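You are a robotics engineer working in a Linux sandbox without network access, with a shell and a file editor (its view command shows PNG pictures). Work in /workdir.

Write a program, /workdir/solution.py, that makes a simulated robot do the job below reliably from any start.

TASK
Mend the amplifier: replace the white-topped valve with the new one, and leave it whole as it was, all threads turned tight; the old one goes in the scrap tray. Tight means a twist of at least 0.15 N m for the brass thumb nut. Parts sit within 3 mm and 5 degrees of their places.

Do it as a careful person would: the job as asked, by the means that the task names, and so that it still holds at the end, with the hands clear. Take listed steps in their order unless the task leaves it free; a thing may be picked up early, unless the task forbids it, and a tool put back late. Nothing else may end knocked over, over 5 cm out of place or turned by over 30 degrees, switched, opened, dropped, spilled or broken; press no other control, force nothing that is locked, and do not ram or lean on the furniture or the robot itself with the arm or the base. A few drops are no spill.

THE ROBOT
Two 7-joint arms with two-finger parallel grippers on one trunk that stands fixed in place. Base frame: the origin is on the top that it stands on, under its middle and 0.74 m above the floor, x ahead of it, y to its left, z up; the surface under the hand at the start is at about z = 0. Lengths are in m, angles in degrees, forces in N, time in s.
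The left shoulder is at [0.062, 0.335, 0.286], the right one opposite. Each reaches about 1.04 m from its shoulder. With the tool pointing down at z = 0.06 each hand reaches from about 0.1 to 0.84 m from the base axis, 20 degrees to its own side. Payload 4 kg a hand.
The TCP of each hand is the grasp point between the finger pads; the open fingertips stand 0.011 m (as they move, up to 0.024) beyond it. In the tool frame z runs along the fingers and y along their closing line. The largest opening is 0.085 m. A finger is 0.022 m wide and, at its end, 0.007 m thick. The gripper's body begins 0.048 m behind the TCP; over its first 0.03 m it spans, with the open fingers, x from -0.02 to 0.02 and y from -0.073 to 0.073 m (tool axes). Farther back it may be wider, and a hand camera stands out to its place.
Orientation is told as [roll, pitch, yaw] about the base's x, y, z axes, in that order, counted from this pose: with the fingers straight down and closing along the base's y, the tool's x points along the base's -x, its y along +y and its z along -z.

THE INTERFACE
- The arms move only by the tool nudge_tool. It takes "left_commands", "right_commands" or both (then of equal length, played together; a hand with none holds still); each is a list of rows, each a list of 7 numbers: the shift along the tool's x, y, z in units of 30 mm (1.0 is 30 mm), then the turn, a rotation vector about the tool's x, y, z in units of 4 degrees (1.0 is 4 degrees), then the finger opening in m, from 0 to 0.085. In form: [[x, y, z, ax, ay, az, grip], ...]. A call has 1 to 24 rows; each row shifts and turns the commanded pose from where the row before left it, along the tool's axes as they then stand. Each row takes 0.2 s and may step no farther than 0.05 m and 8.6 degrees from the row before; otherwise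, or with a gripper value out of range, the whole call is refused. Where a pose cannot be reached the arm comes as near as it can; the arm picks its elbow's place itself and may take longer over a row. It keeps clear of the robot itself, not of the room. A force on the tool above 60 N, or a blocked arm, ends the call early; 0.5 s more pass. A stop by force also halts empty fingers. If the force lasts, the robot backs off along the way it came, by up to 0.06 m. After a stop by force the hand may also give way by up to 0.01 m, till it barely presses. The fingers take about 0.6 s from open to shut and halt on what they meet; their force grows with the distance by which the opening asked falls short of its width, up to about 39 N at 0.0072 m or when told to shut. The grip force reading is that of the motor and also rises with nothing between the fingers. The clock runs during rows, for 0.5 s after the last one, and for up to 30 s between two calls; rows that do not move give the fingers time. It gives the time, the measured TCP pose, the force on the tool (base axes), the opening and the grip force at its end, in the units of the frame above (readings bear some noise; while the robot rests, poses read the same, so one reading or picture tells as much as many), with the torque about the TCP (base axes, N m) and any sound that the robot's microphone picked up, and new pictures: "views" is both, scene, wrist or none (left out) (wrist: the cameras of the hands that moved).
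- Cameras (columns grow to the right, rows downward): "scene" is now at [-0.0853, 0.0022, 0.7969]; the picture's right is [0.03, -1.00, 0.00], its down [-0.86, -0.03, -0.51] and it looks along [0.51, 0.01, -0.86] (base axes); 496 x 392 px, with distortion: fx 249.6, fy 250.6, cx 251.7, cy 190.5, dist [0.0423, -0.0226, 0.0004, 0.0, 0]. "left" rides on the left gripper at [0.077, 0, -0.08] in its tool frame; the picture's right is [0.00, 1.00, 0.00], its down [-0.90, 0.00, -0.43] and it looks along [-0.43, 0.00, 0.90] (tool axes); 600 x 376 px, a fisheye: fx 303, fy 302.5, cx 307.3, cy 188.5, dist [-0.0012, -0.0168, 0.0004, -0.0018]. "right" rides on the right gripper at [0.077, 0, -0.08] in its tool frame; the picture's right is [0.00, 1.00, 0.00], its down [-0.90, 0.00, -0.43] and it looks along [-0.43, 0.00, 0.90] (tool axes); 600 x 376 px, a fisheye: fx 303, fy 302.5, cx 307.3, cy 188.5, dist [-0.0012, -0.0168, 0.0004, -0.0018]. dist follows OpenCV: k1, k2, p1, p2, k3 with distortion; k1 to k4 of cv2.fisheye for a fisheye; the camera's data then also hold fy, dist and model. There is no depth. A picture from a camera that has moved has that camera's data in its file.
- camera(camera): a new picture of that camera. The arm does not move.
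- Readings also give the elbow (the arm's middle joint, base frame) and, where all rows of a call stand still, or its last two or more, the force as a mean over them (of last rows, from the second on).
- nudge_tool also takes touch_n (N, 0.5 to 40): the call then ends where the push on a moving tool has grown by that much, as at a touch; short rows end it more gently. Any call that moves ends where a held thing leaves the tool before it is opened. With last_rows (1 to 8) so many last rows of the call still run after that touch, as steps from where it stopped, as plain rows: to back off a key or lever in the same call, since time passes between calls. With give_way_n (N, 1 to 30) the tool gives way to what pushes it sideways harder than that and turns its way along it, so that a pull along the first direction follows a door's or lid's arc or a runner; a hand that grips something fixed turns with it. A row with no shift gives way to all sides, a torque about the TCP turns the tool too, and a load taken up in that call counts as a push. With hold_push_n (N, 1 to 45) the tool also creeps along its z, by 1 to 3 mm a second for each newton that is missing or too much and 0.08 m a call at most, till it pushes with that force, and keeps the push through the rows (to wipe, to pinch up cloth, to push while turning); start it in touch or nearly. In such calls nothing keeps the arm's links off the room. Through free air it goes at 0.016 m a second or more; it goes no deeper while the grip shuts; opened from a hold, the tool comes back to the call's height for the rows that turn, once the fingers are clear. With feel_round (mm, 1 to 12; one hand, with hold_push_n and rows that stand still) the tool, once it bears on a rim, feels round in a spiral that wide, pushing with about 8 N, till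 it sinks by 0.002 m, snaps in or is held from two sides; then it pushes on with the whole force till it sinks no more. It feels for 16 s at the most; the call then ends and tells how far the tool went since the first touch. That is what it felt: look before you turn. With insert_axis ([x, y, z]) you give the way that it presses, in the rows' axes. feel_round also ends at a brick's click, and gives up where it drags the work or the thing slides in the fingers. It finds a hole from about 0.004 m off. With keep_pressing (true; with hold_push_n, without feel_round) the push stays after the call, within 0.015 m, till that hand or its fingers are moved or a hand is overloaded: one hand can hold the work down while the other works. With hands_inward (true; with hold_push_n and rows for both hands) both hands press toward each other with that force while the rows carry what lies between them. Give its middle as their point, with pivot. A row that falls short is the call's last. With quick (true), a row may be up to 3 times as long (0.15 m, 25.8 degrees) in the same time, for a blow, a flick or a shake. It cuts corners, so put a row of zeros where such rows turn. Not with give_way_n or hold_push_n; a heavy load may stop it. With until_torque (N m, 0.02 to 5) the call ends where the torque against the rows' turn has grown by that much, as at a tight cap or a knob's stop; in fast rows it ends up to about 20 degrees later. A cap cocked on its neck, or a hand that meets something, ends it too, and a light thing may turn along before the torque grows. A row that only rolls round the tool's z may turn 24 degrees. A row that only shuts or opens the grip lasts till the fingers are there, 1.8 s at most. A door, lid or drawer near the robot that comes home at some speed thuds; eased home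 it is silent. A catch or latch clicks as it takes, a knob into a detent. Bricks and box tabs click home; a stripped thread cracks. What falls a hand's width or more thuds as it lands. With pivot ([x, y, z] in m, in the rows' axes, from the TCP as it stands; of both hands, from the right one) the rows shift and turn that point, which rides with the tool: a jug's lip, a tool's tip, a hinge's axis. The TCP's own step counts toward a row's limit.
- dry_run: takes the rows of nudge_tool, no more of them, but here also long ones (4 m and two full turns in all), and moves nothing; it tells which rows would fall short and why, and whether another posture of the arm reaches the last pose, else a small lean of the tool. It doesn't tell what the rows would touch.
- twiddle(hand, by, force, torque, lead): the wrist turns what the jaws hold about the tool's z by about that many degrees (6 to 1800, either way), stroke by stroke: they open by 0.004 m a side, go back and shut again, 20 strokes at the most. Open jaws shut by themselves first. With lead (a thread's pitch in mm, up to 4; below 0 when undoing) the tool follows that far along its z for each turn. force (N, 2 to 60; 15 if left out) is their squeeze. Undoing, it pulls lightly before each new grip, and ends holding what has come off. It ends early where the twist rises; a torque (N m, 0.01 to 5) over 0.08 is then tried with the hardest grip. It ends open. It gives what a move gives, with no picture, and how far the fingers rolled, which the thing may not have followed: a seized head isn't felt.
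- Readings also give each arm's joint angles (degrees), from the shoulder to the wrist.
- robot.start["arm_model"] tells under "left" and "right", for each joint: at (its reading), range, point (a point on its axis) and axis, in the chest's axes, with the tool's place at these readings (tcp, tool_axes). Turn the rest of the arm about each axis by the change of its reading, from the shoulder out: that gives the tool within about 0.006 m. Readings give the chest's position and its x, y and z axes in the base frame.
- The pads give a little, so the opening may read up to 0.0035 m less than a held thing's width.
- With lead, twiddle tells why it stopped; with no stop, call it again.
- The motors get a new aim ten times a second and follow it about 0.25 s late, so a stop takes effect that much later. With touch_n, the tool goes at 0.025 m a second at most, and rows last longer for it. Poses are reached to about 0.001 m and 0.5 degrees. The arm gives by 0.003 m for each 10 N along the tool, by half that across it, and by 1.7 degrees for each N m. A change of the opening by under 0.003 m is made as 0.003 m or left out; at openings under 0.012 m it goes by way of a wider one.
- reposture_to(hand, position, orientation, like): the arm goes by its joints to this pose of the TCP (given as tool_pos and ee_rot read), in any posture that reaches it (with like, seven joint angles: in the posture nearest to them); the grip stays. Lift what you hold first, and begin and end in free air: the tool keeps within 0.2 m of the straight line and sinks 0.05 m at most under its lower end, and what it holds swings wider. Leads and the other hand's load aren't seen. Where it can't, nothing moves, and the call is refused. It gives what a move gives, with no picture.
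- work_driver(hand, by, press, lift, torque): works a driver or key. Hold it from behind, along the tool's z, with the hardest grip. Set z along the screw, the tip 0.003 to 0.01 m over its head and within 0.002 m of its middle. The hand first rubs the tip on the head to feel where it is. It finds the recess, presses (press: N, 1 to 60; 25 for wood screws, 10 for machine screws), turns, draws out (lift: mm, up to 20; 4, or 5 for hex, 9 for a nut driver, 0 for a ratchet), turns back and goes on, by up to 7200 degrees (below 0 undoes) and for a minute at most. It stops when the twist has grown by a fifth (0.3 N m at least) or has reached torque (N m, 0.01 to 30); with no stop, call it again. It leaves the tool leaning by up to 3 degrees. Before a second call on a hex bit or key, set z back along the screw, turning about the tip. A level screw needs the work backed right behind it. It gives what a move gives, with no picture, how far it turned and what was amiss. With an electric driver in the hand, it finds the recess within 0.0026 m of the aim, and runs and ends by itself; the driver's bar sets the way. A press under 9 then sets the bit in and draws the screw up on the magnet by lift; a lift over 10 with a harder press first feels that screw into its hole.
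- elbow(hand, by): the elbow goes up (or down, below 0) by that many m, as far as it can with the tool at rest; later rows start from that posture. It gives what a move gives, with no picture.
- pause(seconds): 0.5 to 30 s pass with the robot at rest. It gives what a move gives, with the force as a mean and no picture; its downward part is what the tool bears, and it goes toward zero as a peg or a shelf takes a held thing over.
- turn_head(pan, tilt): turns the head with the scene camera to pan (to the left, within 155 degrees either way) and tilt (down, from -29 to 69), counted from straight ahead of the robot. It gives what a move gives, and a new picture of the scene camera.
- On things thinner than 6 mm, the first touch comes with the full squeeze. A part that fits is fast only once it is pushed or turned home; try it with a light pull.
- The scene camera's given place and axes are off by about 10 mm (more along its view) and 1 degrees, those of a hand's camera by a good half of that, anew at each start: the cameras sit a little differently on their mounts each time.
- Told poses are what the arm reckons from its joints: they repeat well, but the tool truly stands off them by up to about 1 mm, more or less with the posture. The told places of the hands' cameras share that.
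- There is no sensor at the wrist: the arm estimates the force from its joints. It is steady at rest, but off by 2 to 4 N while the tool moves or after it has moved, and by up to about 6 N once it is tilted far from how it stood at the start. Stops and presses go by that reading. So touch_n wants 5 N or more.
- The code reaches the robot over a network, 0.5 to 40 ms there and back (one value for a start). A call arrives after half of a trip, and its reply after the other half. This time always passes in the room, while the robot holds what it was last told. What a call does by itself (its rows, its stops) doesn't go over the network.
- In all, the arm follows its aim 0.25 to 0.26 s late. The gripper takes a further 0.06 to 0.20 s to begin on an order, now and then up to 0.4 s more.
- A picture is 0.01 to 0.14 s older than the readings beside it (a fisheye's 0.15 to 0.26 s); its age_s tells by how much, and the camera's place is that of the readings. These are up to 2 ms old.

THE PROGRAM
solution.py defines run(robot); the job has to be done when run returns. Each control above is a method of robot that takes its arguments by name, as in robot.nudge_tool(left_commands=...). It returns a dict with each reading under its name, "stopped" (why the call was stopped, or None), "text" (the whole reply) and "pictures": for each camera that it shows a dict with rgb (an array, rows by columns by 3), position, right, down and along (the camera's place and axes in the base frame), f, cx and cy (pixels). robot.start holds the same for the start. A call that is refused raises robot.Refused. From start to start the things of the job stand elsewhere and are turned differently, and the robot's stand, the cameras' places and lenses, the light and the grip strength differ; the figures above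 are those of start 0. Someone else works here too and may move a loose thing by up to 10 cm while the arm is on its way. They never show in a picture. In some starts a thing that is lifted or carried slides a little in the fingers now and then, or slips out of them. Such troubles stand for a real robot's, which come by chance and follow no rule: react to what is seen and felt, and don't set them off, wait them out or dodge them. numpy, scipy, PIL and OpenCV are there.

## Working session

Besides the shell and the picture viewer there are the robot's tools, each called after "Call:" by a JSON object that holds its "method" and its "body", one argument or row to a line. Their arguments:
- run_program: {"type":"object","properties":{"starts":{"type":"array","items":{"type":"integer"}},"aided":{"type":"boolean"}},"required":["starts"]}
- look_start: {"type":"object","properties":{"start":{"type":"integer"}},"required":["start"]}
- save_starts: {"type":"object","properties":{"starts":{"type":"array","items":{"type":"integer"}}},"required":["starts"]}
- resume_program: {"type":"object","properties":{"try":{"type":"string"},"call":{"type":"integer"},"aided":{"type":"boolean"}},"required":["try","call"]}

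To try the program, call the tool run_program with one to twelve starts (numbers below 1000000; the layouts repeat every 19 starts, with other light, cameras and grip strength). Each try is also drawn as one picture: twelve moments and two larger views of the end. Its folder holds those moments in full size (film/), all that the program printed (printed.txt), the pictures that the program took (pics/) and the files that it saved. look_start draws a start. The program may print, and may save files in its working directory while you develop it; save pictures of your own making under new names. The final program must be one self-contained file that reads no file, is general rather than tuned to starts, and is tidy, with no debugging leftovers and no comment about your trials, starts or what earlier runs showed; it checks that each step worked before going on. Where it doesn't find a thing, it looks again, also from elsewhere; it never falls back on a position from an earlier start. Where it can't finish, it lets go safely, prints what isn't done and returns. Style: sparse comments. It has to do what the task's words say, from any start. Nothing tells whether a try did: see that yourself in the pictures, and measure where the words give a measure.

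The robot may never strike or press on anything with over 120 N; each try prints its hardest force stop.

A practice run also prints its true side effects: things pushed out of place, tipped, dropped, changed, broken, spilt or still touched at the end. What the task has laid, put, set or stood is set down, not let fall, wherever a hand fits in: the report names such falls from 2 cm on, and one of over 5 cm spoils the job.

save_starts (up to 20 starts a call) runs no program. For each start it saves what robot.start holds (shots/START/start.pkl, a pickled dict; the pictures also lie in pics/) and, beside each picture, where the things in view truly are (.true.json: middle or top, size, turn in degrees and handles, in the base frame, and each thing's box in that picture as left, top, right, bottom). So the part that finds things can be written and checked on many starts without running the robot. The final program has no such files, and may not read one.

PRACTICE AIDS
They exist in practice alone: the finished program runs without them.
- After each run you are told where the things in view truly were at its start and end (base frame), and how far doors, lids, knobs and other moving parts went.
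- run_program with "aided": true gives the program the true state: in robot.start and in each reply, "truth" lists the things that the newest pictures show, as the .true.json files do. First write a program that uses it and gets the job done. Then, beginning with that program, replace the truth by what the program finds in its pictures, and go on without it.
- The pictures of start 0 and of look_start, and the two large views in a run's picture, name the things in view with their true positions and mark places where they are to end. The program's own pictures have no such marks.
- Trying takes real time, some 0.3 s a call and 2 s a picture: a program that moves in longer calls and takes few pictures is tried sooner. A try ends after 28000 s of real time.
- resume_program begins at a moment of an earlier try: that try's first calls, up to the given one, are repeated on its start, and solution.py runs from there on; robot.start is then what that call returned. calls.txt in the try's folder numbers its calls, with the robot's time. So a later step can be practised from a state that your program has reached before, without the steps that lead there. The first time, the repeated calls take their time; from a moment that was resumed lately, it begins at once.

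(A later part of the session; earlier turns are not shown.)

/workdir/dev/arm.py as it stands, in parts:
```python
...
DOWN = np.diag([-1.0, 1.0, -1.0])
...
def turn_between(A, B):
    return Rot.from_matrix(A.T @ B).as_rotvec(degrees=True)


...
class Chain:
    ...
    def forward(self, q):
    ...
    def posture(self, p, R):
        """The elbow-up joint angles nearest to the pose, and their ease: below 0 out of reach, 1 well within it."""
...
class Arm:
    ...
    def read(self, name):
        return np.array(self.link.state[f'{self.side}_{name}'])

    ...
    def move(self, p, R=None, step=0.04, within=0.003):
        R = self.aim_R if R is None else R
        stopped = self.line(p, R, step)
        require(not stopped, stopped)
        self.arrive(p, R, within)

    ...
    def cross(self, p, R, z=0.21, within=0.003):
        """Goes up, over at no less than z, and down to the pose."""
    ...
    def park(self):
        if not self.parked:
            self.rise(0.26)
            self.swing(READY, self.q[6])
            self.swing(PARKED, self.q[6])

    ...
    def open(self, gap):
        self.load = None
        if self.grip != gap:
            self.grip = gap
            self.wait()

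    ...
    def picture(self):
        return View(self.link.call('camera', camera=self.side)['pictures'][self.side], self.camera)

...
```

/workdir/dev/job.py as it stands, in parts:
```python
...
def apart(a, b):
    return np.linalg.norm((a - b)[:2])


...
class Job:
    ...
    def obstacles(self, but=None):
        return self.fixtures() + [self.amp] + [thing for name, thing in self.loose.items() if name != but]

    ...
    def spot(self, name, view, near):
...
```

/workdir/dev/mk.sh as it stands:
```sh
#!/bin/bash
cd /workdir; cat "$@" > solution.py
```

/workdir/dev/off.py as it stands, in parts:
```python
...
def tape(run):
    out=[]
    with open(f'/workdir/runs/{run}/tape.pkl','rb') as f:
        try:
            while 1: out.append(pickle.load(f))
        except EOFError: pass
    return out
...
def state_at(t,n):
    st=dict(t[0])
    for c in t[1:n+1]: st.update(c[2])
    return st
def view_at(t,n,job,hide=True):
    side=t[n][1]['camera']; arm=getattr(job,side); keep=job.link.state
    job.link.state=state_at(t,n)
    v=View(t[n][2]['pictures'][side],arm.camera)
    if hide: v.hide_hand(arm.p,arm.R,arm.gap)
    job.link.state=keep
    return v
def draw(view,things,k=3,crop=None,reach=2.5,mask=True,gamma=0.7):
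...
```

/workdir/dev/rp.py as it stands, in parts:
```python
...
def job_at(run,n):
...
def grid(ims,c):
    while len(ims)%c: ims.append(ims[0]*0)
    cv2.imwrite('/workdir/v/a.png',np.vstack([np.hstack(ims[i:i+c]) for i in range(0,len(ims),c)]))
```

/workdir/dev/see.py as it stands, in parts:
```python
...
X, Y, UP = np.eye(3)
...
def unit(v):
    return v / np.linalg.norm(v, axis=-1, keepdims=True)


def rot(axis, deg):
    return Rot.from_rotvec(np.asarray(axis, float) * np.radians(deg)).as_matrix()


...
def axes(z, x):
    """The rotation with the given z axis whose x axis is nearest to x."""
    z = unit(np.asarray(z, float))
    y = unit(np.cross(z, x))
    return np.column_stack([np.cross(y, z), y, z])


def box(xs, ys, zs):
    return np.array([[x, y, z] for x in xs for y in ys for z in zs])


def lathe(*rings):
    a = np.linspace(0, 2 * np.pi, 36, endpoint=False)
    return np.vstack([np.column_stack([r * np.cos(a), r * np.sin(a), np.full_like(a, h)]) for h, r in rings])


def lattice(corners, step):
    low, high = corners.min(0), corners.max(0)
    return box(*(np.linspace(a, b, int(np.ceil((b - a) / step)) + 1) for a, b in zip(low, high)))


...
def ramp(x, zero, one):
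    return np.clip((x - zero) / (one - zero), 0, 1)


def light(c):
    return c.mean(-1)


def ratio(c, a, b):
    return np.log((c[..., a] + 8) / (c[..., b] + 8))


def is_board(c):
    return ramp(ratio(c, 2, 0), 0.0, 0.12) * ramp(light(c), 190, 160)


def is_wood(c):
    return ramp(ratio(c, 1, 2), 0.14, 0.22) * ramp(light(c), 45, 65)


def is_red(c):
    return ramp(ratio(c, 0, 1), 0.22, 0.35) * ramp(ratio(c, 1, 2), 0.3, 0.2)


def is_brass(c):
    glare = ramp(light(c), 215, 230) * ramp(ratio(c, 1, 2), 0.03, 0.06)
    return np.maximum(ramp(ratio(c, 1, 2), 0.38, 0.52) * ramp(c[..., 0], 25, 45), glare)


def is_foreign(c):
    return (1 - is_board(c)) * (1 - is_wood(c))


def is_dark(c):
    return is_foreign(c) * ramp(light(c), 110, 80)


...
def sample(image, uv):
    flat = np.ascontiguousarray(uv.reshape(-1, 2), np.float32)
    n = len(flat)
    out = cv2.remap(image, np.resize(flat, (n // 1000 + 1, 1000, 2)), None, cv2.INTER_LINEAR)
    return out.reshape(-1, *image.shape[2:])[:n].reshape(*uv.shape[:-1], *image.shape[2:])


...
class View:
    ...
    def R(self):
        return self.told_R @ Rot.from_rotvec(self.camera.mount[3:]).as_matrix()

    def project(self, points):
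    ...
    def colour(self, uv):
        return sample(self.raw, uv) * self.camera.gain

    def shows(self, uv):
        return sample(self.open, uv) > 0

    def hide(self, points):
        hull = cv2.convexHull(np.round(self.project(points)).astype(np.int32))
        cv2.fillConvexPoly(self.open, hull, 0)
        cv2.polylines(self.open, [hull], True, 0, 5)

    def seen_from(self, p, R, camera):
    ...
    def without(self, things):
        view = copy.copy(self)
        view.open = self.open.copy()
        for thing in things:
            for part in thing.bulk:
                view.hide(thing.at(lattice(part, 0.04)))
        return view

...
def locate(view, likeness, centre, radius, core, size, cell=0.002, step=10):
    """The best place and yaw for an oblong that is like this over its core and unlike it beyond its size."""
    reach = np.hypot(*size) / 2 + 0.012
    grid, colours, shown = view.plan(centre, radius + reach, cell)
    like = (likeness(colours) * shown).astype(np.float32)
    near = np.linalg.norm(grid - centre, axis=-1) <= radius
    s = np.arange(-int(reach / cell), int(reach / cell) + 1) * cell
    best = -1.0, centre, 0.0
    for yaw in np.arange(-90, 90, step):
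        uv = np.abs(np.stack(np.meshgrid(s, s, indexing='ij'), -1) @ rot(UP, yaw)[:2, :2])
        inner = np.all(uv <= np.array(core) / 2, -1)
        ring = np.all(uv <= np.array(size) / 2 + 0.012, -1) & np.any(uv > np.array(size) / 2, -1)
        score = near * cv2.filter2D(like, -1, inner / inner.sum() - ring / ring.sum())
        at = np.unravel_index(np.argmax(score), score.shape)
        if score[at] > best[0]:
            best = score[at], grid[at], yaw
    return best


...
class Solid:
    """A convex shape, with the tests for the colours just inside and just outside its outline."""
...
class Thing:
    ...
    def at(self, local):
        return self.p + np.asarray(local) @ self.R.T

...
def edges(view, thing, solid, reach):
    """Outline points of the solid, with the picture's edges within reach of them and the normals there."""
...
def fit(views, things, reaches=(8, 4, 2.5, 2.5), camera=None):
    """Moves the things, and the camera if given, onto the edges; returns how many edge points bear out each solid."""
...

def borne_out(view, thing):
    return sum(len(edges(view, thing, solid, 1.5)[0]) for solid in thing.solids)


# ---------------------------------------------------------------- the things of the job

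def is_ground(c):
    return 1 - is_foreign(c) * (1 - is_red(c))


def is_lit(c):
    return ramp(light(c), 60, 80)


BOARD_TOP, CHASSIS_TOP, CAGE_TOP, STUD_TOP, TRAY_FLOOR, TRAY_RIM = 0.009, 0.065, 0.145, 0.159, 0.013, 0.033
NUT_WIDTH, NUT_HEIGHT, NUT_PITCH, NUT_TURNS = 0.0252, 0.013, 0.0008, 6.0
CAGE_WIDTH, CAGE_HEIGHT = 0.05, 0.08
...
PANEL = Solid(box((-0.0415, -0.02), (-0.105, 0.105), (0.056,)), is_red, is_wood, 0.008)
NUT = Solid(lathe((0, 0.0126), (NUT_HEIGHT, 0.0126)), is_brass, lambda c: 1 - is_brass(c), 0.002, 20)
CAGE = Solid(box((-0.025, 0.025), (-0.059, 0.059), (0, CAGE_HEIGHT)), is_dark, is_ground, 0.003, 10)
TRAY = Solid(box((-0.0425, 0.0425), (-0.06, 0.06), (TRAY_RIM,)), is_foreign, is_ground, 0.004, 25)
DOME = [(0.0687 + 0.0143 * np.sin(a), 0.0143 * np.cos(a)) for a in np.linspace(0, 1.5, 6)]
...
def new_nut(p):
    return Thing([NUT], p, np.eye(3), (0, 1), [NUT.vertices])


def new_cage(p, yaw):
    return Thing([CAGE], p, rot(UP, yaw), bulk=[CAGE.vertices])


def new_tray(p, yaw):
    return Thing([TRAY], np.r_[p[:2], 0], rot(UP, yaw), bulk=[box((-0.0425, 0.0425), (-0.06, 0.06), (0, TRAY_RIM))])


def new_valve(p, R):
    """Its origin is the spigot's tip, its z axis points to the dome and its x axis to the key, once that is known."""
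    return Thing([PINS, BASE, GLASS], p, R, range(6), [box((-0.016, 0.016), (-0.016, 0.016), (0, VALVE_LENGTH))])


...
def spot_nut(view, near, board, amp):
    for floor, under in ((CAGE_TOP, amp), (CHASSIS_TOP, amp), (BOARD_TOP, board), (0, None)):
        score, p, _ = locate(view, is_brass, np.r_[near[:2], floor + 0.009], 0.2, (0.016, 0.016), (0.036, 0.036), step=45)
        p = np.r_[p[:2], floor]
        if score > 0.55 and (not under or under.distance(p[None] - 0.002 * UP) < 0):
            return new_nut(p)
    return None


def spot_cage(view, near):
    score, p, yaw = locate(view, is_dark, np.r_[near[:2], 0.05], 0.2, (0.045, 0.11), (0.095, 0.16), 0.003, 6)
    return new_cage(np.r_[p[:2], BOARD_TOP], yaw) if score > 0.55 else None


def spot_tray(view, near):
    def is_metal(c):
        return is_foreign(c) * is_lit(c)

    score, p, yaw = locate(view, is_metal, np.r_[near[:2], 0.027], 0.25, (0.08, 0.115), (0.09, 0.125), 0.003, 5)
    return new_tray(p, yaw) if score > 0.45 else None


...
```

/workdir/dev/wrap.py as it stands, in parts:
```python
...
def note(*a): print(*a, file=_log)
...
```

View /workdir/v/a.png

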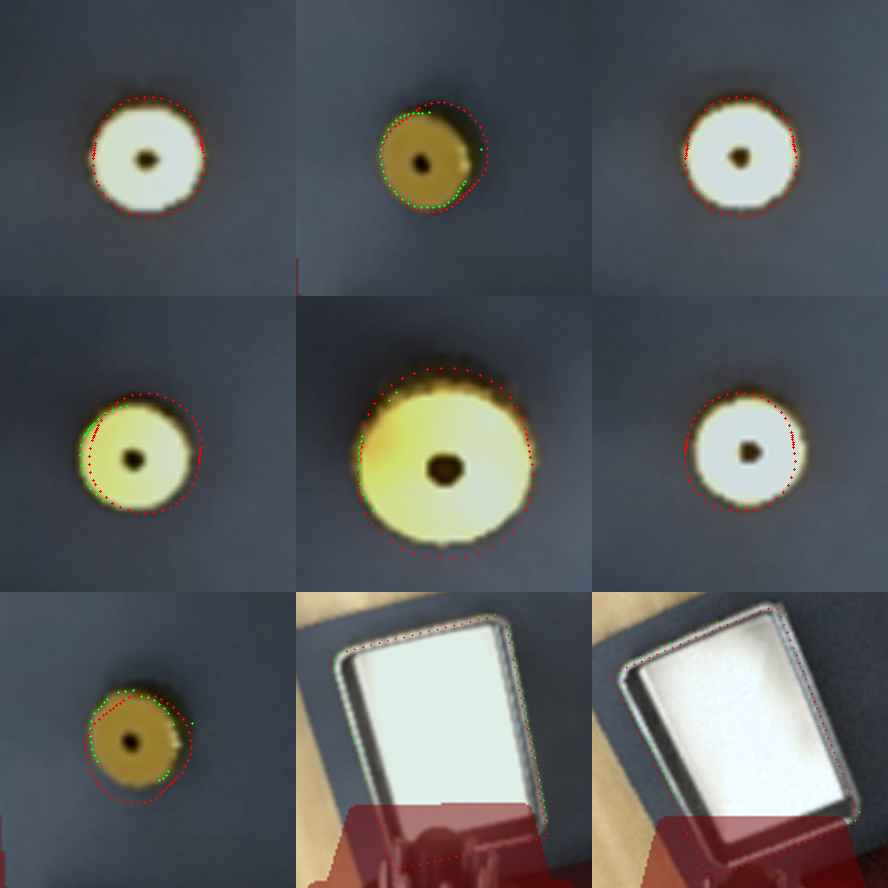

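```bash
cd /workdir && python3 - <<'EOF'
s=open('dev/see.py').read()
s=s.replace('''    glare = ramp(light(c), 215, 230) * ramp(ratio(c, 1, 2), 0.03, 0.06)
''','''    glare = ramp(c[..., :2].min(-1), 240, 250)
''')
s=s.replace('''        return sample(self.raw, uv) * self.camera.gain
''','''        raw = sample(self.raw, uv)
        return np.maximum(raw * self.camera.gain, raw * ramp(raw, 200, 248))
''')
s=s.replace('''        hull = cv2.convexHull(np.round(self.project(points)).astype(np.int32))
        cv2.fillConvexPoly(self.open, hull, 0)
        cv2.polylines(self.open, [hull], True, 0, 5)
''','''        ahead = points[unit(points - self.t) @ self.R[:, 2] > 0.15]
        if len(ahead):
            hull = cv2.convexHull(np.round(self.project(ahead)).astype(np.int32))
            cv2.fillConvexPoly(self.open, hull, 0)
            cv2.polylines(self.open, [hull], True, 0, 5)
''').replace("view.hide(thing.at(lattice(part, 0.04)))","view.hide(thing.at(lattice(part, 0.025)))")
s=s.replace('''    like = (likeness(colours) * shown).astype(np.float32)
''','''    shown = shown.astype(np.float32)
    like = likeness(colours) * shown
''')
s=s.replace('''        score = near * cv2.filter2D(like, -1, inner / inner.sum() - ring / ring.sum())
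''','''        inside, outside = (cv2.filter2D(like, -1, k / k.sum()) / np.maximum(cv2.filter2D(shown, -1, k / k.sum()), least)
                           for k, least in ((inner, 0.75), (ring, 0.3)))
        score = near * (inside - outside)
''')
s=s.replace("NUT = Solid(lathe((0, 0.0126), (NUT_HEIGHT, 0.0126)), is_brass, lambda c: 1 - is_brass(c), 0.002, 20)","NUT = Solid(lathe((NUT_HEIGHT, 0.0124)), is_brass, is_anything, 0.002, 30)")
s=s.replace("(0, CAGE_HEIGHT)), is_dark, is_ground, 0.003, 10)","(0, CAGE_HEIGHT)), is_part, is_ground, 0.003, 10)")
s=s.replace("TRAY = Solid(box((-0.0425, 0.0425), (-0.06, 0.06), (TRAY_RIM,)), is_foreign, is_ground, 0.004, 25)","TRAY = Solid(box((-0.0435, 0.0435), (-0.061, 0.061), (TRAY_RIM,)), is_anything, is_ground, 0.004, 25)")
s=s.replace('''def is_ground(c):
    return 1 - is_foreign(c) * (1 - is_red(c))


def is_lit(c):
    return ramp(light(c), 60, 80)


''','')
s=s.replace('''def is_foreign(c):
    return (1 - is_board(c)) * (1 - is_wood(c))


def is_dark(c):
    return is_foreign(c) * ramp(light(c), 110, 80)
''','''def is_part(c):
    return (1 - is_board(c)) * (1 - is_wood(c)) * (1 - is_red(c))


def is_ground(c):
    return 1 - is_part(c)


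def is_dark(c):
    return is_part(c) * ramp(light(c), 110, 80)


def is_lit(c):
    return ramp(light(c), 60, 80)


def is_anything(c):
    return np.ones(c.shape[:-1])
''').replace("is_foreign","is_part")
s=s.replace("(0, 1), [NUT.vertices])","(0, 1), [lathe((0, NUT_WIDTH / 2), (NUT_HEIGHT, NUT_WIDTH / 2))])")
s=s.replace("locate(view, is_dark, np.r_[near[:2], 0.05], 0.2, (0.045, 0.11), (0.095, 0.16), 0.003, 6)","locate(view, is_part, np.r_[near[:2], 0.05], 0.2, (0.045, 0.11), (0.095, 0.16), 0.003, 6)")
s=s.replace('''    def is_metal(c):
        return is_part(c) * is_lit(c)

    score, p, yaw = locate(view, is_metal,''','''    score, p, yaw = locate(view, is_part,''')
s=s.replace("floor + 0.009], 0.2, (0.016, 0.016), (0.036, 0.036), step=45)","floor + NUT_HEIGHT], 0.2, (0.017, 0.017), (0.034, 0.034), step=45)")
s=s.replace('''def borne_out(view, thing):
    return sum(len(edges(view, thing, solid, 1.5)[0]) for solid in thing.solids)
''','''def borne_out(view, thing):
    """The share of the thing's outline, as far as it is in view, that lies on edges of the picture."""
    outline = np.vstack([solid.outline((view.t - thing.p) @ thing.R)[0] for solid in thing.solids])
    shown = max(view.shows(view.project(thing.at(outline))).sum(), len(outline) / 3)
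    return sum(len(edges(view, thing, solid, 1.5)[0]) for solid in thing.solids) / shown
''')
open('dev/see.py','w').write(s)
EOF
cat > dev/t11.py <<'EOF'
exec(open('/workdir/dev/rp.py').read())
import sys
which=sys.argv[1]; runs=sys.argv[2:]
KEY={'nut':'brass thumb nut','cage':'black valve cage','tray':'scrap tray'}[which]
bad=[]
for run in runs:
    t=tape(run); j=job_at(run,40); last={}
    out=[]
    for n in range(len(t)):
        r=t[n] if n==0 else t[n][2]
        for x in r.get('truth') or []:
            if 'centre' in x: last[x['name']]=x
        if n<36 or t[n][0]!='camera' or KEY not in last: continue
        c=np.array(last[KEY]['centre']); arm=getattr(j,t[n][1]['camera']); j.link.state=state_at(t,n)
        if c[2]>0.06 or apart(c,arm.p)>0.13 or arm.R[2,2]>-0.8: continue
        v=view_at(t,n,j)
        if 0.025<arm.gap<0.035 and arm.grip is not None and abs(arm.gap-0.032)<0.002: v=v.without([new_valve(arm.p+arm.R@[0.024,0,0.013],arm.R@axes(-X,UP))])
        j.loose={}
        for nm,k,f in (('tray','scrap tray',new_tray),('cage','black valve cage',lambda p,y:new_cage(p-0.04*UP,y))):
            if nm!=which and k in last: j.loose[nm]=f(np.array(last[k]['centre']),last[k]['yaw']+90)
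        v=v.without(j.obstacles())
        th={'nut':lambda:spot_nut(v,arm.p,j.board,j.amp),'cage':lambda:spot_cage(v,arm.p),'tray':lambda:spot_tray(v,arm.p)}[which]()
        tr={'nut':lambda:new_nut(np.r_[c[:2],0.009]),'cage':lambda:new_cage(c-0.04*UP,last[KEY]['yaw']+90),'tray':lambda:new_tray(c,last[KEY]['yaw']+90)}[which]()
        fit([v],[tr],(4,2.5)); s=f'{n}: d{apart(c,arm.p)*1000:.0f} mem({(tr.p-c)[0]*1000:.1f},{(tr.p-c)[1]*1000:.1f}) {borne_out(v,tr):.2f} '
        if th:
            e0=(th.p-c)*1000; fit([v],[th],(12,8,4,2.5)); e=(th.p-c)*1000
            s+=f'spot({e0[0]:.0f},{e0[1]:.0f}) fit({e[0]:.1f},{e[1]:.1f}) {borne_out(v,th):.2f}'
        else: s+='NONE'
        if (not th or np.hypot(*e[:2])>3.5) and len(bad)<12: bad.append(cv2.resize(draw(v,[th or tr],2,(tr.middle,90),gamma=0.8),(300,300))); s+=' *'
        out.append(s)
    print(run); print('   '+'\n   '.join(out[:7]))
if bad: grid(bad,4)
EOF
python3 dev/t11.py nut 019_start1 019_start2 020_start4 020_start5 020_start10 020_start11
```

```text
019_start1
   90: d6 mem(1.5,0.1) 1.00 spot(2,0) fit(1.5,0.1) 1.00
   100: d3 mem(3.4,1.0) 1.00 spot(3,1) fit(3.4,1.0) 1.00
   104: d1 mem(4.7,0.2) 1.00 spot(5,-1) fit(4.7,0.2) 1.00 *
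   106: d6 mem(0.8,0.5) 1.00 spot(0,0) fit(0.8,0.5) 1.00
   114: d2 mem(0.6,0.8) 1.00 spot(-1,1) fit(0.6,0.8) 1.00
   116: d102 mem(2.2,1.7) 1.00 spot(3,2) fit(2.2,1.7) 1.00
   118: d4 mem(0.2,0.2) 1.00 spot(0,0) fit(0.2,0.2) 1.00
019_start2
   163: d99 mem(0.5,0.3) 0.49 spot(5,-1) fit(0.5,0.3) 0.49
   255: d8 mem(0.9,1.0) 1.00 spot(-0,2) fit(0.9,1.0) 1.00
   301: d2 mem(-0.4,-0.8) 1.00 spot(-0,-2) fit(-0.4,-0.8) 1.00
   305: d1 mem(1.3,0.3) 1.00 spot(1,0) fit(1.3,0.3) 1.00
   307: d8 mem(0.6,1.5) 1.00 spot(0,2) fit(0.6,1.5) 1.00
   315: d6 mem(0.7,3.1) 1.00 spot(1,3) fit(0.7,3.1) 1.00
   317: d90 mem(2.6,1.4) 1.00 spot(0,-0) fit(2.6,1.4) 1.00
020_start4
   259: d125 mem(0.7,-0.3) 1.00 spot(-1,-2) fit(0.7,-0.3) 1.00
   261: d13 mem(-0.1,0.1) 1.00 spot(0,1) fit(-0.1,0.1) 1.00
   283: d126 mem(0.8,-0.4) 1.00 spot(-0,-1) fit(0.8,-0.4) 1.00
   285: d12 mem(0.1,0.1) 1.00 spot(0,-0) fit(0.1,0.1) 1.00
   330: d12 mem(1.1,-2.3) 1.00 spot(0,-3) fit(1.1,-2.3) 1.00
   334: d4 mem(0.5,-0.5) 1.00 spot(1,-2) fit(0.5,-0.5) 1.00
020_start5
   254: d125 mem(1.9,-1.1) 1.00 spot(1,-1) fit(1.9,-1.1) 1.00
   256: d13 mem(0.3,0.4) 1.00 spot(1,-0) fit(0.3,0.4) 1.00
   299: d13 mem(-0.1,-0.8) 1.00 spot(-0,-0) fit(-0.1,-0.8) 1.00
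   303: d1 mem(-0.1,0.6) 1.00 spot(-0,-1) fit(-0.1,0.6) 1.00
   319: d58 mem(1.0,-1.7) 1.00 spot(1,-2) fit(1.0,-1.7) 1.00
   321: d52 mem(-0.8,-1.9) 1.00 spot(-1,-2) fit(-0.8,-2.0) 1.00
   325: d2 mem(-0.0,-0.8) 1.00 spot(-1,-1) fit(-0.0,-0.8) 1.00
020_start10
   167: d96 mem(0.7,-4.3) 1.00 spot(-0,-4) fit(0.7,-4.3) 1.00 *
   252: d125 mem(1.4,-0.7) 1.00 spot(-1,-2) fit(1.4,-0.7) 1.00
   254: d33 mem(1.8,-1.7) 1.00 spot(3,-1) fit(1.8,-1.7) 1.00
   294: d25 mem(0.6,-1.0) 1.00 spot(2,-2) fit(0.6,-1.0) 1.00
   298: d1 mem(-0.5,0.3) 1.00 spot(2,-1) fit(-0.5,0.3) 1.00
   314: d98 mem(1.3,-0.5) 1.00 spot(2,-2) fit(1.3,-0.5) 1.00
   316: d26 mem(-1.5,0.6) 0.51 spot(3,2) fit(-1.5,0.6) 0.51
020_start11
   177: d46 mem(0.5,-0.4) 1.00 spot(-0,1) fit(0.5,-0.4) 1.00
   185: d58 mem(0.2,-1.3) 1.00 spot(0,-4) fit(0.2,-1.3) 1.00
   311: d1 mem(-0.1,-0.9) 1.00 spot(-1,-1) fit(-0.0,-0.9) 1.00
   315: d1 mem(-0.2,-1.6) 1.00 spot(-1,-1) fit(-0.2,-1.6) 1.00
   317: d24 mem(1.5,0.2) 1.00 spot(3,-1) fit(1.5,0.3) 1.00
   321: d2 mem(0.0,-1.9) 1.00 spot(1,-3) fit(0.0,-1.9) 1.00
   332: d1 mem(0.5,-2.4) 1.00 spot(-0,-3) fit(0.5,-2.4) 1.00
```

```bash
cd /workdir && python3 dev/t11.py cage 019_start2 020_start4 020_start5 020_start6 020_start9 020_start10 020_start11; cp v/a.png v/b.png; python3 dev/t11.py tray 019_start0 019_start3 020_start4 020_start5 020_start6 020_start7 020_start8 020_start9 020_start10 020_start11 | grep -v "^   [12][0-9][0-9]: d1[0-9][0-9]"
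```

```text
019_start2
   251: d0 mem(-0.1,1.1) 0.68 spot(-5,1) fit(-0.1,1.1) 0.68
   257: d104 mem(3.7,-0.0) 0.67 spot(1,7) fit(3.7,-0.1) 0.67 *
   259: d9 mem(-0.3,0.5) 0.65 spot(-5,0) fit(-0.3,0.6) 0.65
   261: d25 mem(-2.3,-1.7) 0.63 spot(0,-3) fit(-2.3,-1.7) 0.63
   265: d3 mem(0.3,0.8) 0.62 spot(11,22) fit(15.7,25.3) 0.12 *
020_start4
   257: d25 mem(-0.8,-1.2) 0.78 spot(-9,10) fit(-0.8,-1.2) 0.79
   265: d39 mem(0.1,0.1) 0.84 spot(-7,-6) fit(0.1,0.1) 0.84
   267: d15 mem(0.3,-0.8) 0.72 spot(1,5) fit(0.3,-0.8) 0.72
   271: d2 mem(0.8,1.3) 0.49 spot(-7,20) fit(-13.9,22.3) 0.09 *
   281: d25 mem(0.2,-0.5) 0.82 spot(-7,10) fit(0.2,-0.5) 0.82
   289: d41 mem(2.7,0.4) 0.82 spot(-4,4) fit(2.7,0.4) 0.82
   291: d14 mem(0.1,-0.7) 0.68 spot(0,6) fit(0.1,-0.7) 0.68
020_start5
   252: d25 mem(0.5,-0.1) 0.82 spot(-5,10) fit(0.5,-0.1) 0.82
   260: d36 mem(-0.1,-0.3) 0.89 spot(-8,12) fit(-0.1,-0.3) 0.89
   262: d15 mem(-0.3,-0.3) 0.72 spot(-1,12) fit(-0.3,-0.3) 0.72
   266: d1 mem(0.4,1.0) 0.50 spot(9,22) fit(15.2,25.5) 0.14 *
020_start6
   264: d25 mem(-1.2,-1.2) 0.75 spot(-7,4) fit(-1.2,-1.2) 0.75
   272: d46 mem(0.9,-1.0) 0.83 spot(-6,12) fit(0.7,14.1) 0.34 *
   274: d17 mem(-2.6,-1.9) 0.61 spot(0,4) fit(-2.5,-1.9) 0.62
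   287: d45 mem(-0.2,0.4) 0.83 spot(-8,11) fit(-0.2,0.4) 0.83
   295: d32 mem(0.3,0.9) 0.86 spot(-6,10) fit(0.3,0.9) 0.86
   297: d18 mem(-1.5,-0.5) 0.76 spot(1,6) fit(-1.5,-0.5) 0.75
   310: d33 mem(-1.1,-0.7) 0.78 spot(-8,10) fit(-1.1,-0.8) 0.78
020_start9
   293: d25 mem(-0.1,-1.4) 0.78 spot(-4,10) fit(-0.1,-1.4) 0.78
   301: d28 mem(-0.5,-0.2) 0.81 spot(-6,-3) fit(-0.5,-0.2) 0.81
   303: d16 mem(0.7,-0.7) 0.78 spot(6,6) fit(0.7,-0.7) 0.78
   316: d29 mem(1.2,1.7) 0.87 spot(-3,2) fit(1.2,1.7) 0.88
   324: d26 mem(-0.1,-0.4) 0.83 spot(-7,9) fit(-0.1,-0.4) 0.83
   326: d17 mem(-2.2,-1.2) 0.78 spot(1,13) fit(-2.6,7.2) 0.48 *
   339: d29 mem(1.0,0.4) 0.78 spot(-5,10) fit(1.0,0.4) 0.78
020_start10
   250: d24 mem(-0.7,-0.3) 0.74 spot(-9,10) fit(-0.7,-0.3) 0.75
   256: d104 mem(3.0,0.9) 0.80 spot(1,18) fit(4.1,28.2) 0.52 *
   258: d24 mem(1.3,0.4) 0.72 spot(-3,-3) fit(1.3,0.4) 0.72
   260: d14 mem(-3.3,-1.3) 0.64 spot(-2,-0) fit(-3.3,-1.3) 0.63 *
   264: d4 mem(0.5,1.0) 0.50 spot(13,18) fit(15.3,20.2) 0.12 *
020_start11
   264: d25 mem(-0.5,0.5) 0.64 spot(-8,16) fit(-0.8,20.3) 0.36 *
   268: d36 mem(-0.4,0.2) 0.75 spot(-3,12) fit(-0.5,7.6) 0.57
   278: d17 mem(-0.0,0.7) 0.71 spot(-6,12) fit(-0.4,9.1) 0.28
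   281: d1 mem(-0.8,-0.3) 0.52 spot(10,20) fit(13.9,23.9) 0.13
019_start0
   96: d109 mem(-1.1,0.3) 0.77 spot(-2,2) fit(-1.1,0.5) 0.83
   158: d5 mem(-0.6,-0.6) 0.89 spot(-2,-3) fit(-0.6,-0.6) 0.89
   166: d16 mem(0.1,-1.0) 0.51 spot(-2,0) fit(0.1,-1.0) 0.51
   225: d21 mem(-0.5,1.9) 0.92 spot(1,1) fit(-0.5,1.8) 0.92
   246: d22 mem(-0.3,1.8) 0.90 spot(-0,4) fit(-0.3,1.9) 0.89
019_start3
   97: d115 mem(-1.9,4.3) 0.62 spot(-2,6) fit(-1.9,6.9) 0.67 *
   155: d7 mem(1.1,-0.1) 0.82 spot(1,-0) fit(1.0,-0.0) 0.80
   163: d15 mem(0.8,-1.2) 0.54 spot(-2,-3) fit(1.2,-1.2) 0.55
   296: d16 mem(-0.0,-0.1) 0.53 spot(-0,-0) fit(0.0,-0.1) 0.50
   304: d77 mem(-0.5,-0.2) 0.60 spot(0,3) fit(-0.7,0.1) 0.62
   306: d102 mem(-2.3,4.1) 0.71 spot(-0,2) fit(-2.3,3.7) 0.71 *
020_start4
   160: d29 mem(2.7,1.3) 0.80 spot(2,3) fit(2.7,1.3) 0.80
   168: d18 mem(0.5,-1.7) 0.82 spot(-0,-3) fit(0.5,-1.7) 0.82
   263: d21 mem(2.1,0.9) 0.67 spot(-0,4) fit(2.4,0.8) 0.64
   287: d19 mem(1.8,1.0) 0.58 spot(1,5) fit(1.7,1.1) 0.61
020_start5
   36: d87 mem(0.5,1.5) 0.53 spot(1,-2) fit(0.5,1.5) 0.53
   156: d28 mem(0.3,1.6) 0.71 spot(3,3) fit(0.4,1.5) 0.77
   164: d17 mem(0.5,-1.2) 0.58 spot(-0,-1) fit(0.5,-1.2) 0.58
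   258: d21 mem(-0.5,1.0) 0.84 spot(-0,3) fit(-0.2,0.6) 0.77
020_start6
   161: d31 mem(0.3,0.6) 0.74 spot(2,1) fit(0.3,0.6) 0.74
   168: d34 mem(1.6,-1.3) 0.54 spot(-1,1) fit(1.7,-1.3) 0.54
   270: d81 mem(-0.8,2.4) 0.89 spot(-2,3) fit(-0.8,2.4) 0.89
   293: d82 mem(-1.1,1.4) 0.89 spot(-2,5) fit(-1.2,1.4) 0.89
   316: d82 mem(-0.3,1.3) 0.84 spot(-3,3) fit(-0.3,1.3) 0.84
020_start7
   158: d28 mem(3.2,0.5) 0.53 spot(6,3) fit(3.5,0.5) 0.67 *
   166: d18 mem(1.3,-2.2) 0.61 spot(3,-4) fit(1.4,-2.3) 0.61
020_start8
   159: d29 mem(2.5,-1.0) 0.81 spot(5,-2) fit(2.5,-1.0) 0.81
   167: d15 mem(-0.2,-1.6) 0.60 spot(1,-3) fit(0.2,-3.6) 0.76 *
020_start9
   177: d15 mem(1.0,-2.5) 0.90 spot(1,-2) fit(1.0,-2.5) 0.90
   185: d14 mem(2.2,-1.7) 0.47 spot(0,-1) fit(2.1,-4.2) 0.60 *
   299: d81 mem(-0.4,3.2) 0.86 spot(-4,5) fit(-0.5,3.2) 0.86
   322: d81 mem(-0.7,1.2) 0.86 spot(-2,2) fit(-0.7,1.2) 0.86
   345: d80 mem(-2.1,1.8) 0.64 spot(-1,9) fit(-2.1,6.1) 0.86 *
020_start10
   156: d28 mem(3.0,0.3) 0.78 spot(6,1) fit(3.0,0.2) 0.76
   164: d33 mem(0.4,-1.5) 0.62 spot(0,2) fit(0.4,-1.5) 0.62
   256: d68 mem(-0.5,1.6) 0.83 spot(-2,1) fit(-0.5,1.5) 0.83
020_start11
   165: d30 mem(-1.5,0.4) 0.72 spot(0,2) fit(-1.5,0.4) 0.70
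   174: d32 mem(-0.6,-0.9) 0.54 spot(4,-2) fit(-0.7,-0.9) 0.52
   366: d28 mem(-1.6,0.7) 0.87 spot(-4,2) fit(-1.6,0.7) 0.87
   378: d108 mem(-2.0,-0.5) 0.92 spot(-2,0) fit(-2.0,-0.5) 0.90
```

```bash
cd /workdir && cat > dev/e13.py <<'EOF'


def experiment(robot):
    import re
    j = Job(robot)
    for arm in j.link.arms:
        side = np.sign(arm.chain.shoulder[1])
        arm.move(np.array([0.3, side * 0.15, 0.34]), within=0.02)
    j.right.park()
    arm = j.left
    post = j.right.chain.point[0] * [1, 1, 0]
    note('post', post, j.right.chain.point[:4], j.right.q)
    for gap in (0.044,):
      arm.open(gap)
      for target, name in ((post, 'base'), (np.zeros(3), 'pole')):
        for z in (0.03, 0.11, 0.21):
          for az in ((70,) if name == 'base' else (-10,)):
            out = rot(UP, az) @ X
            for tilt in (0, 30):
              for yaw in (0, 90, 180, 270):
                if tilt and z > 0.1: continue
                R = rot(np.cross(UP, out), tilt) @ rot(UP, az + yaw) @ DOWN
                p0 = target + 0.2 * out + z * UP
                q, ease = arm.chain.posture(p0, R)
                if ease < -0.3: note(name, z, az, tilt, yaw, 'no ease', q.round()); continue
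                s = np.array([0.3, 0, 0.3])
                poses = [(s, arm.chain.forward(np.r_[arm.q[:6], q[6] / 2])[1]), (p0 + 0.1 * out, R), (p0, R)] + [(p0 - 0.009 * k * out, R) for k in range(1, 22)]
                rows, P, Q = [], arm.aim_p, arm.aim_R
                for p, T in poses:
                    rows.append(np.r_[Q.T @ (p - P) / 0.03, turn_between(Q, T) / 4, gap].tolist()); P, Q = p, T
                r = robot.dry_run(left_commands=rows)
                note(name, z, az, tilt, yaw, r['text'][:260].replace('\n', ' | '))
EOF
dev/mk.sh dev/see.py dev/arm.py dev/job.py dev/e13.py dev/wrap.py
```

```text
(no output)
```

Call:
{"method": "run_program", "body": {
  "starts": [0],
  "aided": true
}}

```text
start 0: the program ran to its end; ended at 9 s after 37 calls; force stops 0; side effects: none; picture: runs/021_start0/film.png
truly, at the start (base frame, m): black valve cage middle [0.321, -0.01, 0.105], turned -90.0 degrees; valve middle [0.321, 0.024, 0.097], turned -90.0 degrees; valve middle [0.323, -0.225, 0.025], turned 68.0 degrees; brass thumb nut middle [0.321, -0.01, 0.152], turned -90.0 degrees; white-topped valve middle [0.321, -0.044, 0.097], turned -90.0 degrees; scrap tray top [0.285, 0.195, 0.013], turned -90.0 degrees; valve amplifier middle [0.349, -0.01, 0.084], turned -90.0 degrees; scrap tray middle [0.285, 0.195, 0.021], turned -90.0 degrees; blue parts board middle [0.345, -0.01, 0.013], turned -90.0 degrees; amplifier leaflet middle [0.6, -0.034, 0.133], turned -88.0 degrees
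truly, at the end (base frame, m): black valve cage middle [0.321, -0.01, 0.105], turned -90.0 degrees; valve middle [0.321, 0.024, 0.097], turned -90.0 degrees; valve middle [0.323, -0.225, 0.025], turned 68.0 degrees; brass thumb nut middle [0.321, -0.01, 0.152], turned -90.0 degrees; white-topped valve middle [0.321, -0.044, 0.097], turned -90.0 degrees; scrap tray top [0.285, 0.195, 0.013], turned -90.0 degrees; scrap tray middle [0.285, 0.195, 0.021], turned -90.0 degrees; valve amplifier middle [0.349, -0.01, 0.084], turned -90.0 degrees; blue parts board middle [0.345, -0.01, 0.013], turned -90.0 degrees; amplifier leaflet middle [0.6, -0.034, 0.133], turned -88.0 degrees
```

```bash
cd /workdir && grep -v "^        T" runs/021_start0/log.txt | cut -c1-270 | tail -38
```

```text
post [ 0.06   -0.3301  0.    ] [[ 0.06   -0.3301  0.1576]
 [ 0.0627 -0.3348  0.2859]
 [ 0.0589 -0.3442  0.4962]
 [ 0.0491 -0.3425  0.7064]] [ 21.7 -27.9  -0.8  47.9   2.  105.1 142.8]
5 8.2 experiment.open.wait L1  [300.1,150.1,339.8] [0.0,0.0,0.0] F[-0.5,-0.2,-0.3] g44.0 q[26,-1,-10,101,-0,80,144] 
base 0.03 70 0 0 left hand would fall short: row 9, 10, 11, 12, 13, 14, 15, 16, 17, 18, 19, 20, 21, 22, 23, 24 (row 9: the arm would meet the robot's body; short by 0.005 m and 0.0 degrees; no clear posture reaches the last pose from here)
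base 0.03 70 0 90 left hand would fall short: row 13, 14, 15, 16, 17, 18, 19, 20, 21, 22, 23, 24 (row 13: the arm would meet the robot's body; short by 0.011 m and 0.0 degrees; no clear posture reaches the last pose from here)
base 0.03 70 0 180 left hand would fall short: row 1, 2, 14, 15, 16, 17, 18, 19, 20, 21, 22, 23, 24 (row 1: joint 6, 7 at its end (1 is at the shoulder); short by 0.028 m and 25.0 degrees; no clear posture reaches the last pose from here)
base 0.03 70 0 270 left hand would fall short: row 13, 14, 15, 16, 17, 18, 19, 20, 21, 22, 23, 24 (row 13: the arm would meet the robot's body; short by 0.011 m and 0.0 degrees; no clear posture reaches the last pose from here)
base 0.03 70 30 0 left hand would fall short: row 16, 17, 18, 19, 20, 21, 22, 23, 24 (row 16: the arm would meet the robot's body; short by 0.004 m and 0.0 degrees; no clear posture reaches the last pose from here)
base 0.03 70 30 90 left hand would fall short: row 16, 17, 18, 19, 20, 21, 22, 23, 24 (row 16: the arm would meet the robot's body; short by 0.008 m and 0.0 degrees; no clear posture reaches the last pose from here)
base 0.03 70 30 180 left hand would fall short: row 19, 20, 21, 22, 23, 24 (row 19: the arm would meet the robot's body; short by 0.006 m and 0.0 degrees; no clear posture reaches the last pose from here)
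base 0.03 70 30 270 left hand would fall short: row 1, 2, 16, 17, 18, 19, 20, 21, 22, 23, 24 (row 1: joint 6, 7 at its end (1 is at the shoulder); short by 0.043 m and 44.0 degrees; no clear posture reaches the last pose from here)
base 0.11 70 0 0 left hand would fall short: row 9, 10, 11, 12, 13, 14, 15, 16, 17, 18, 19, 20, 21, 22, 23, 24 (row 9: the arm would meet the other arm; short by 0.007 m and 0.0 degrees; no clear posture reaches the last pose from here)
base 0.11 70 0 90 left hand would fall short: row 13, 14, 15, 16, 17, 18, 19, 20, 21, 22, 23, 24 (row 13: the arm would meet the robot's body; short by 0.011 m and 0.0 degrees; no clear posture reaches the last pose from here)
base 0.11 70 0 180 left hand would fall short: row 1, 2, 14, 15, 16, 17, 18, 19, 20, 21, 22, 23, 24 (row 1: joint 6, 7 at its end (1 is at the shoulder); short by 0.028 m and 25.0 degrees; no clear posture reaches the last pose from here)
base 0.11 70 0 270 left hand would fall short: row 13, 14, 15, 16, 17, 18, 19, 20, 21, 22, 23, 24 (row 13: the arm would meet the robot's body; short by 0.011 m and 0.0 degrees; no clear posture reaches the last pose from here)
base 0.21 70 0 0 left hand would fall short: row 8, 9, 10, 11, 12, 13, 14, 15, 16, 17, 18, 19, 20, 21, 22, 23, 24 (row 8: the arm would meet the other arm; short by 0.005 m and 0.0 degrees; no clear posture reaches the last pose from here)
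base 0.21 70 0 90 left hand would fall short: row 11, 12, 13, 14, 15, 16, 17, 18, 19, 20, 21, 22, 23, 24 (row 11: the arm would meet the other arm; short by 0.003 m and 0.0 degrees; no clear posture reaches the last pose from here)
base 0.21 70 0 180 left hand would fall short: row 1, 2, 13, 14, 15, 16, 17, 18, 19, 20, 21, 22, 23, 24 (row 1: joint 6, 7 at its end (1 is at the shoulder); short by 0.028 m and 25.0 degrees; no clear posture reaches the last pose from here)
base 0.21 70 0 270 left hand would fall short: row 11, 12, 13, 14, 15, 16, 17, 18, 19, 20, 21, 22, 23, 24 (row 11: the arm would meet the other arm; short by 0.003 m and 0.0 degrees; no clear posture reaches the last pose from here)
pole 0.03 -10 0 0 left hand would fall short: row 14, 15, 16, 17, 18, 19, 20, 21, 22, 23, 24 (row 14: the arm would meet the robot's body; short by 0.007 m and 0.0 degrees; no clear posture reaches the last pose from here)
pole 0.03 -10 0 90 left hand would fall short: row 15, 16, 17, 18, 19, 20, 21, 22, 23, 24 (row 15: the arm would meet the robot's body; short by 0.005 m and 0.0 degrees; no clear posture reaches the last pose from here)
pole 0.03 -10 0 180 left hand would fall short: row 18, 19, 20, 21, 22, 23, 24 (row 18: the arm would meet the robot's body; short by 0.005 m and 0.0 degrees; no clear posture reaches the last pose from here)
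pole 0.03 -10 0 270 left hand would fall short: row 1, 2, 15, 16, 17, 18, 19, 20, 21, 22, 23, 24 (row 1: joint 6, 7 at its end (1 is at the shoulder); short by 0.029 m and 27.0 degrees; no clear posture reaches the last pose from here)
pole 0.03 -10 30 0 left hand would fall short: row 19, 20, 21, 22, 23, 24 (row 19: the arm would meet the robot's body; short by 0.007 m and 0.0 degrees; no clear posture reaches the last pose from here)
pole 0.03 -10 30 90 left hand would fall short: row 16, 17, 18, 19, 20, 21, 22, 23, 24 (row 16: the arm would meet the robot's body; short by 0.008 m and 0.0 degrees; no clear posture reaches the last pose from here)
pole 0.03 -10 30 180 left hand would fall short: row 19, 20, 21, 22, 23, 24 (row 19: the arm would meet the robot's body; short by 0.007 m and 0.0 degrees; no clear posture reaches the last pose from here)
pole 0.03 -10 30 270 left hand would fall short: row 1, 2, 16, 17, 18, 19, 20, 21, 22, 23, 24 (row 1: joint 6, 7 at its end (1 is at the shoulder); short by 0.042 m and 43.0 degrees; no clear posture reaches the last pose from here)
pole 0.11 -10 0 0 left hand would fall short: row 16, 17, 18, 19, 20, 21, 22, 23, 24 (row 16: the arm would meet the robot's body; short by 0.005 m and 0.0 degrees; no clear posture reaches the last pose from here)
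pole 0.11 -10 0 90 left hand would fall short: row 19, 20, 21, 22, 23, 24 (row 19: the arm would meet the robot's body; short by 0.01 m and 0.0 degrees; no clear posture reaches the last pose from here)
pole 0.11 -10 0 180 left hand would fall short: row 21, 22, 23, 24 (row 21: the arm would meet the robot's body; short by 0.011 m and 0.0 degrees; no clear posture reaches the last pose from here)
pole 0.11 -10 0 270 left hand would fall short: row 1, 2, 19, 20, 21, 22, 23, 24 (row 1: joint 6, 7 at its end (1 is at the shoulder); short by 0.029 m and 27.0 degrees; no clear posture reaches the last pose from here)
pole 0.21 -10 0 0 left hand would fall short: row 19, 20, 21, 22, 23, 24 (row 19: the arm would meet the robot's body; short by 0.007 m and 0.0 degrees; no clear posture reaches the last pose from here; it does with the tool turned by [-30.0, 5.0, 0.0] degrees about the
pole 0.21 -10 0 90 left hand would fall short: row 21, 22, 23, 24 (row 21: the arm would meet the robot's body; short by 0.003 m and 0.0 degrees; no clear posture reaches the last pose from here)
pole 0.21 -10 0 180 left hand would fall short: row 23, 24 (row 23: the arm would meet the robot's body; short by 0.005 m and 0.0 degrees; no clear posture reaches the last pose from here; it does with the tool turned by [-9.0, 12.0, 0.0] degrees about the base axes)
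pole 0.21 -10 0 270 left hand would fall short: row 1, 2, 21, 22, 23, 24 (row 1: joint 6, 7 at its end (1 is at the shoulder); short by 0.029 m and 27.0 degrees; no clear posture reaches the last pose from here)
cpu 0.444414327
```

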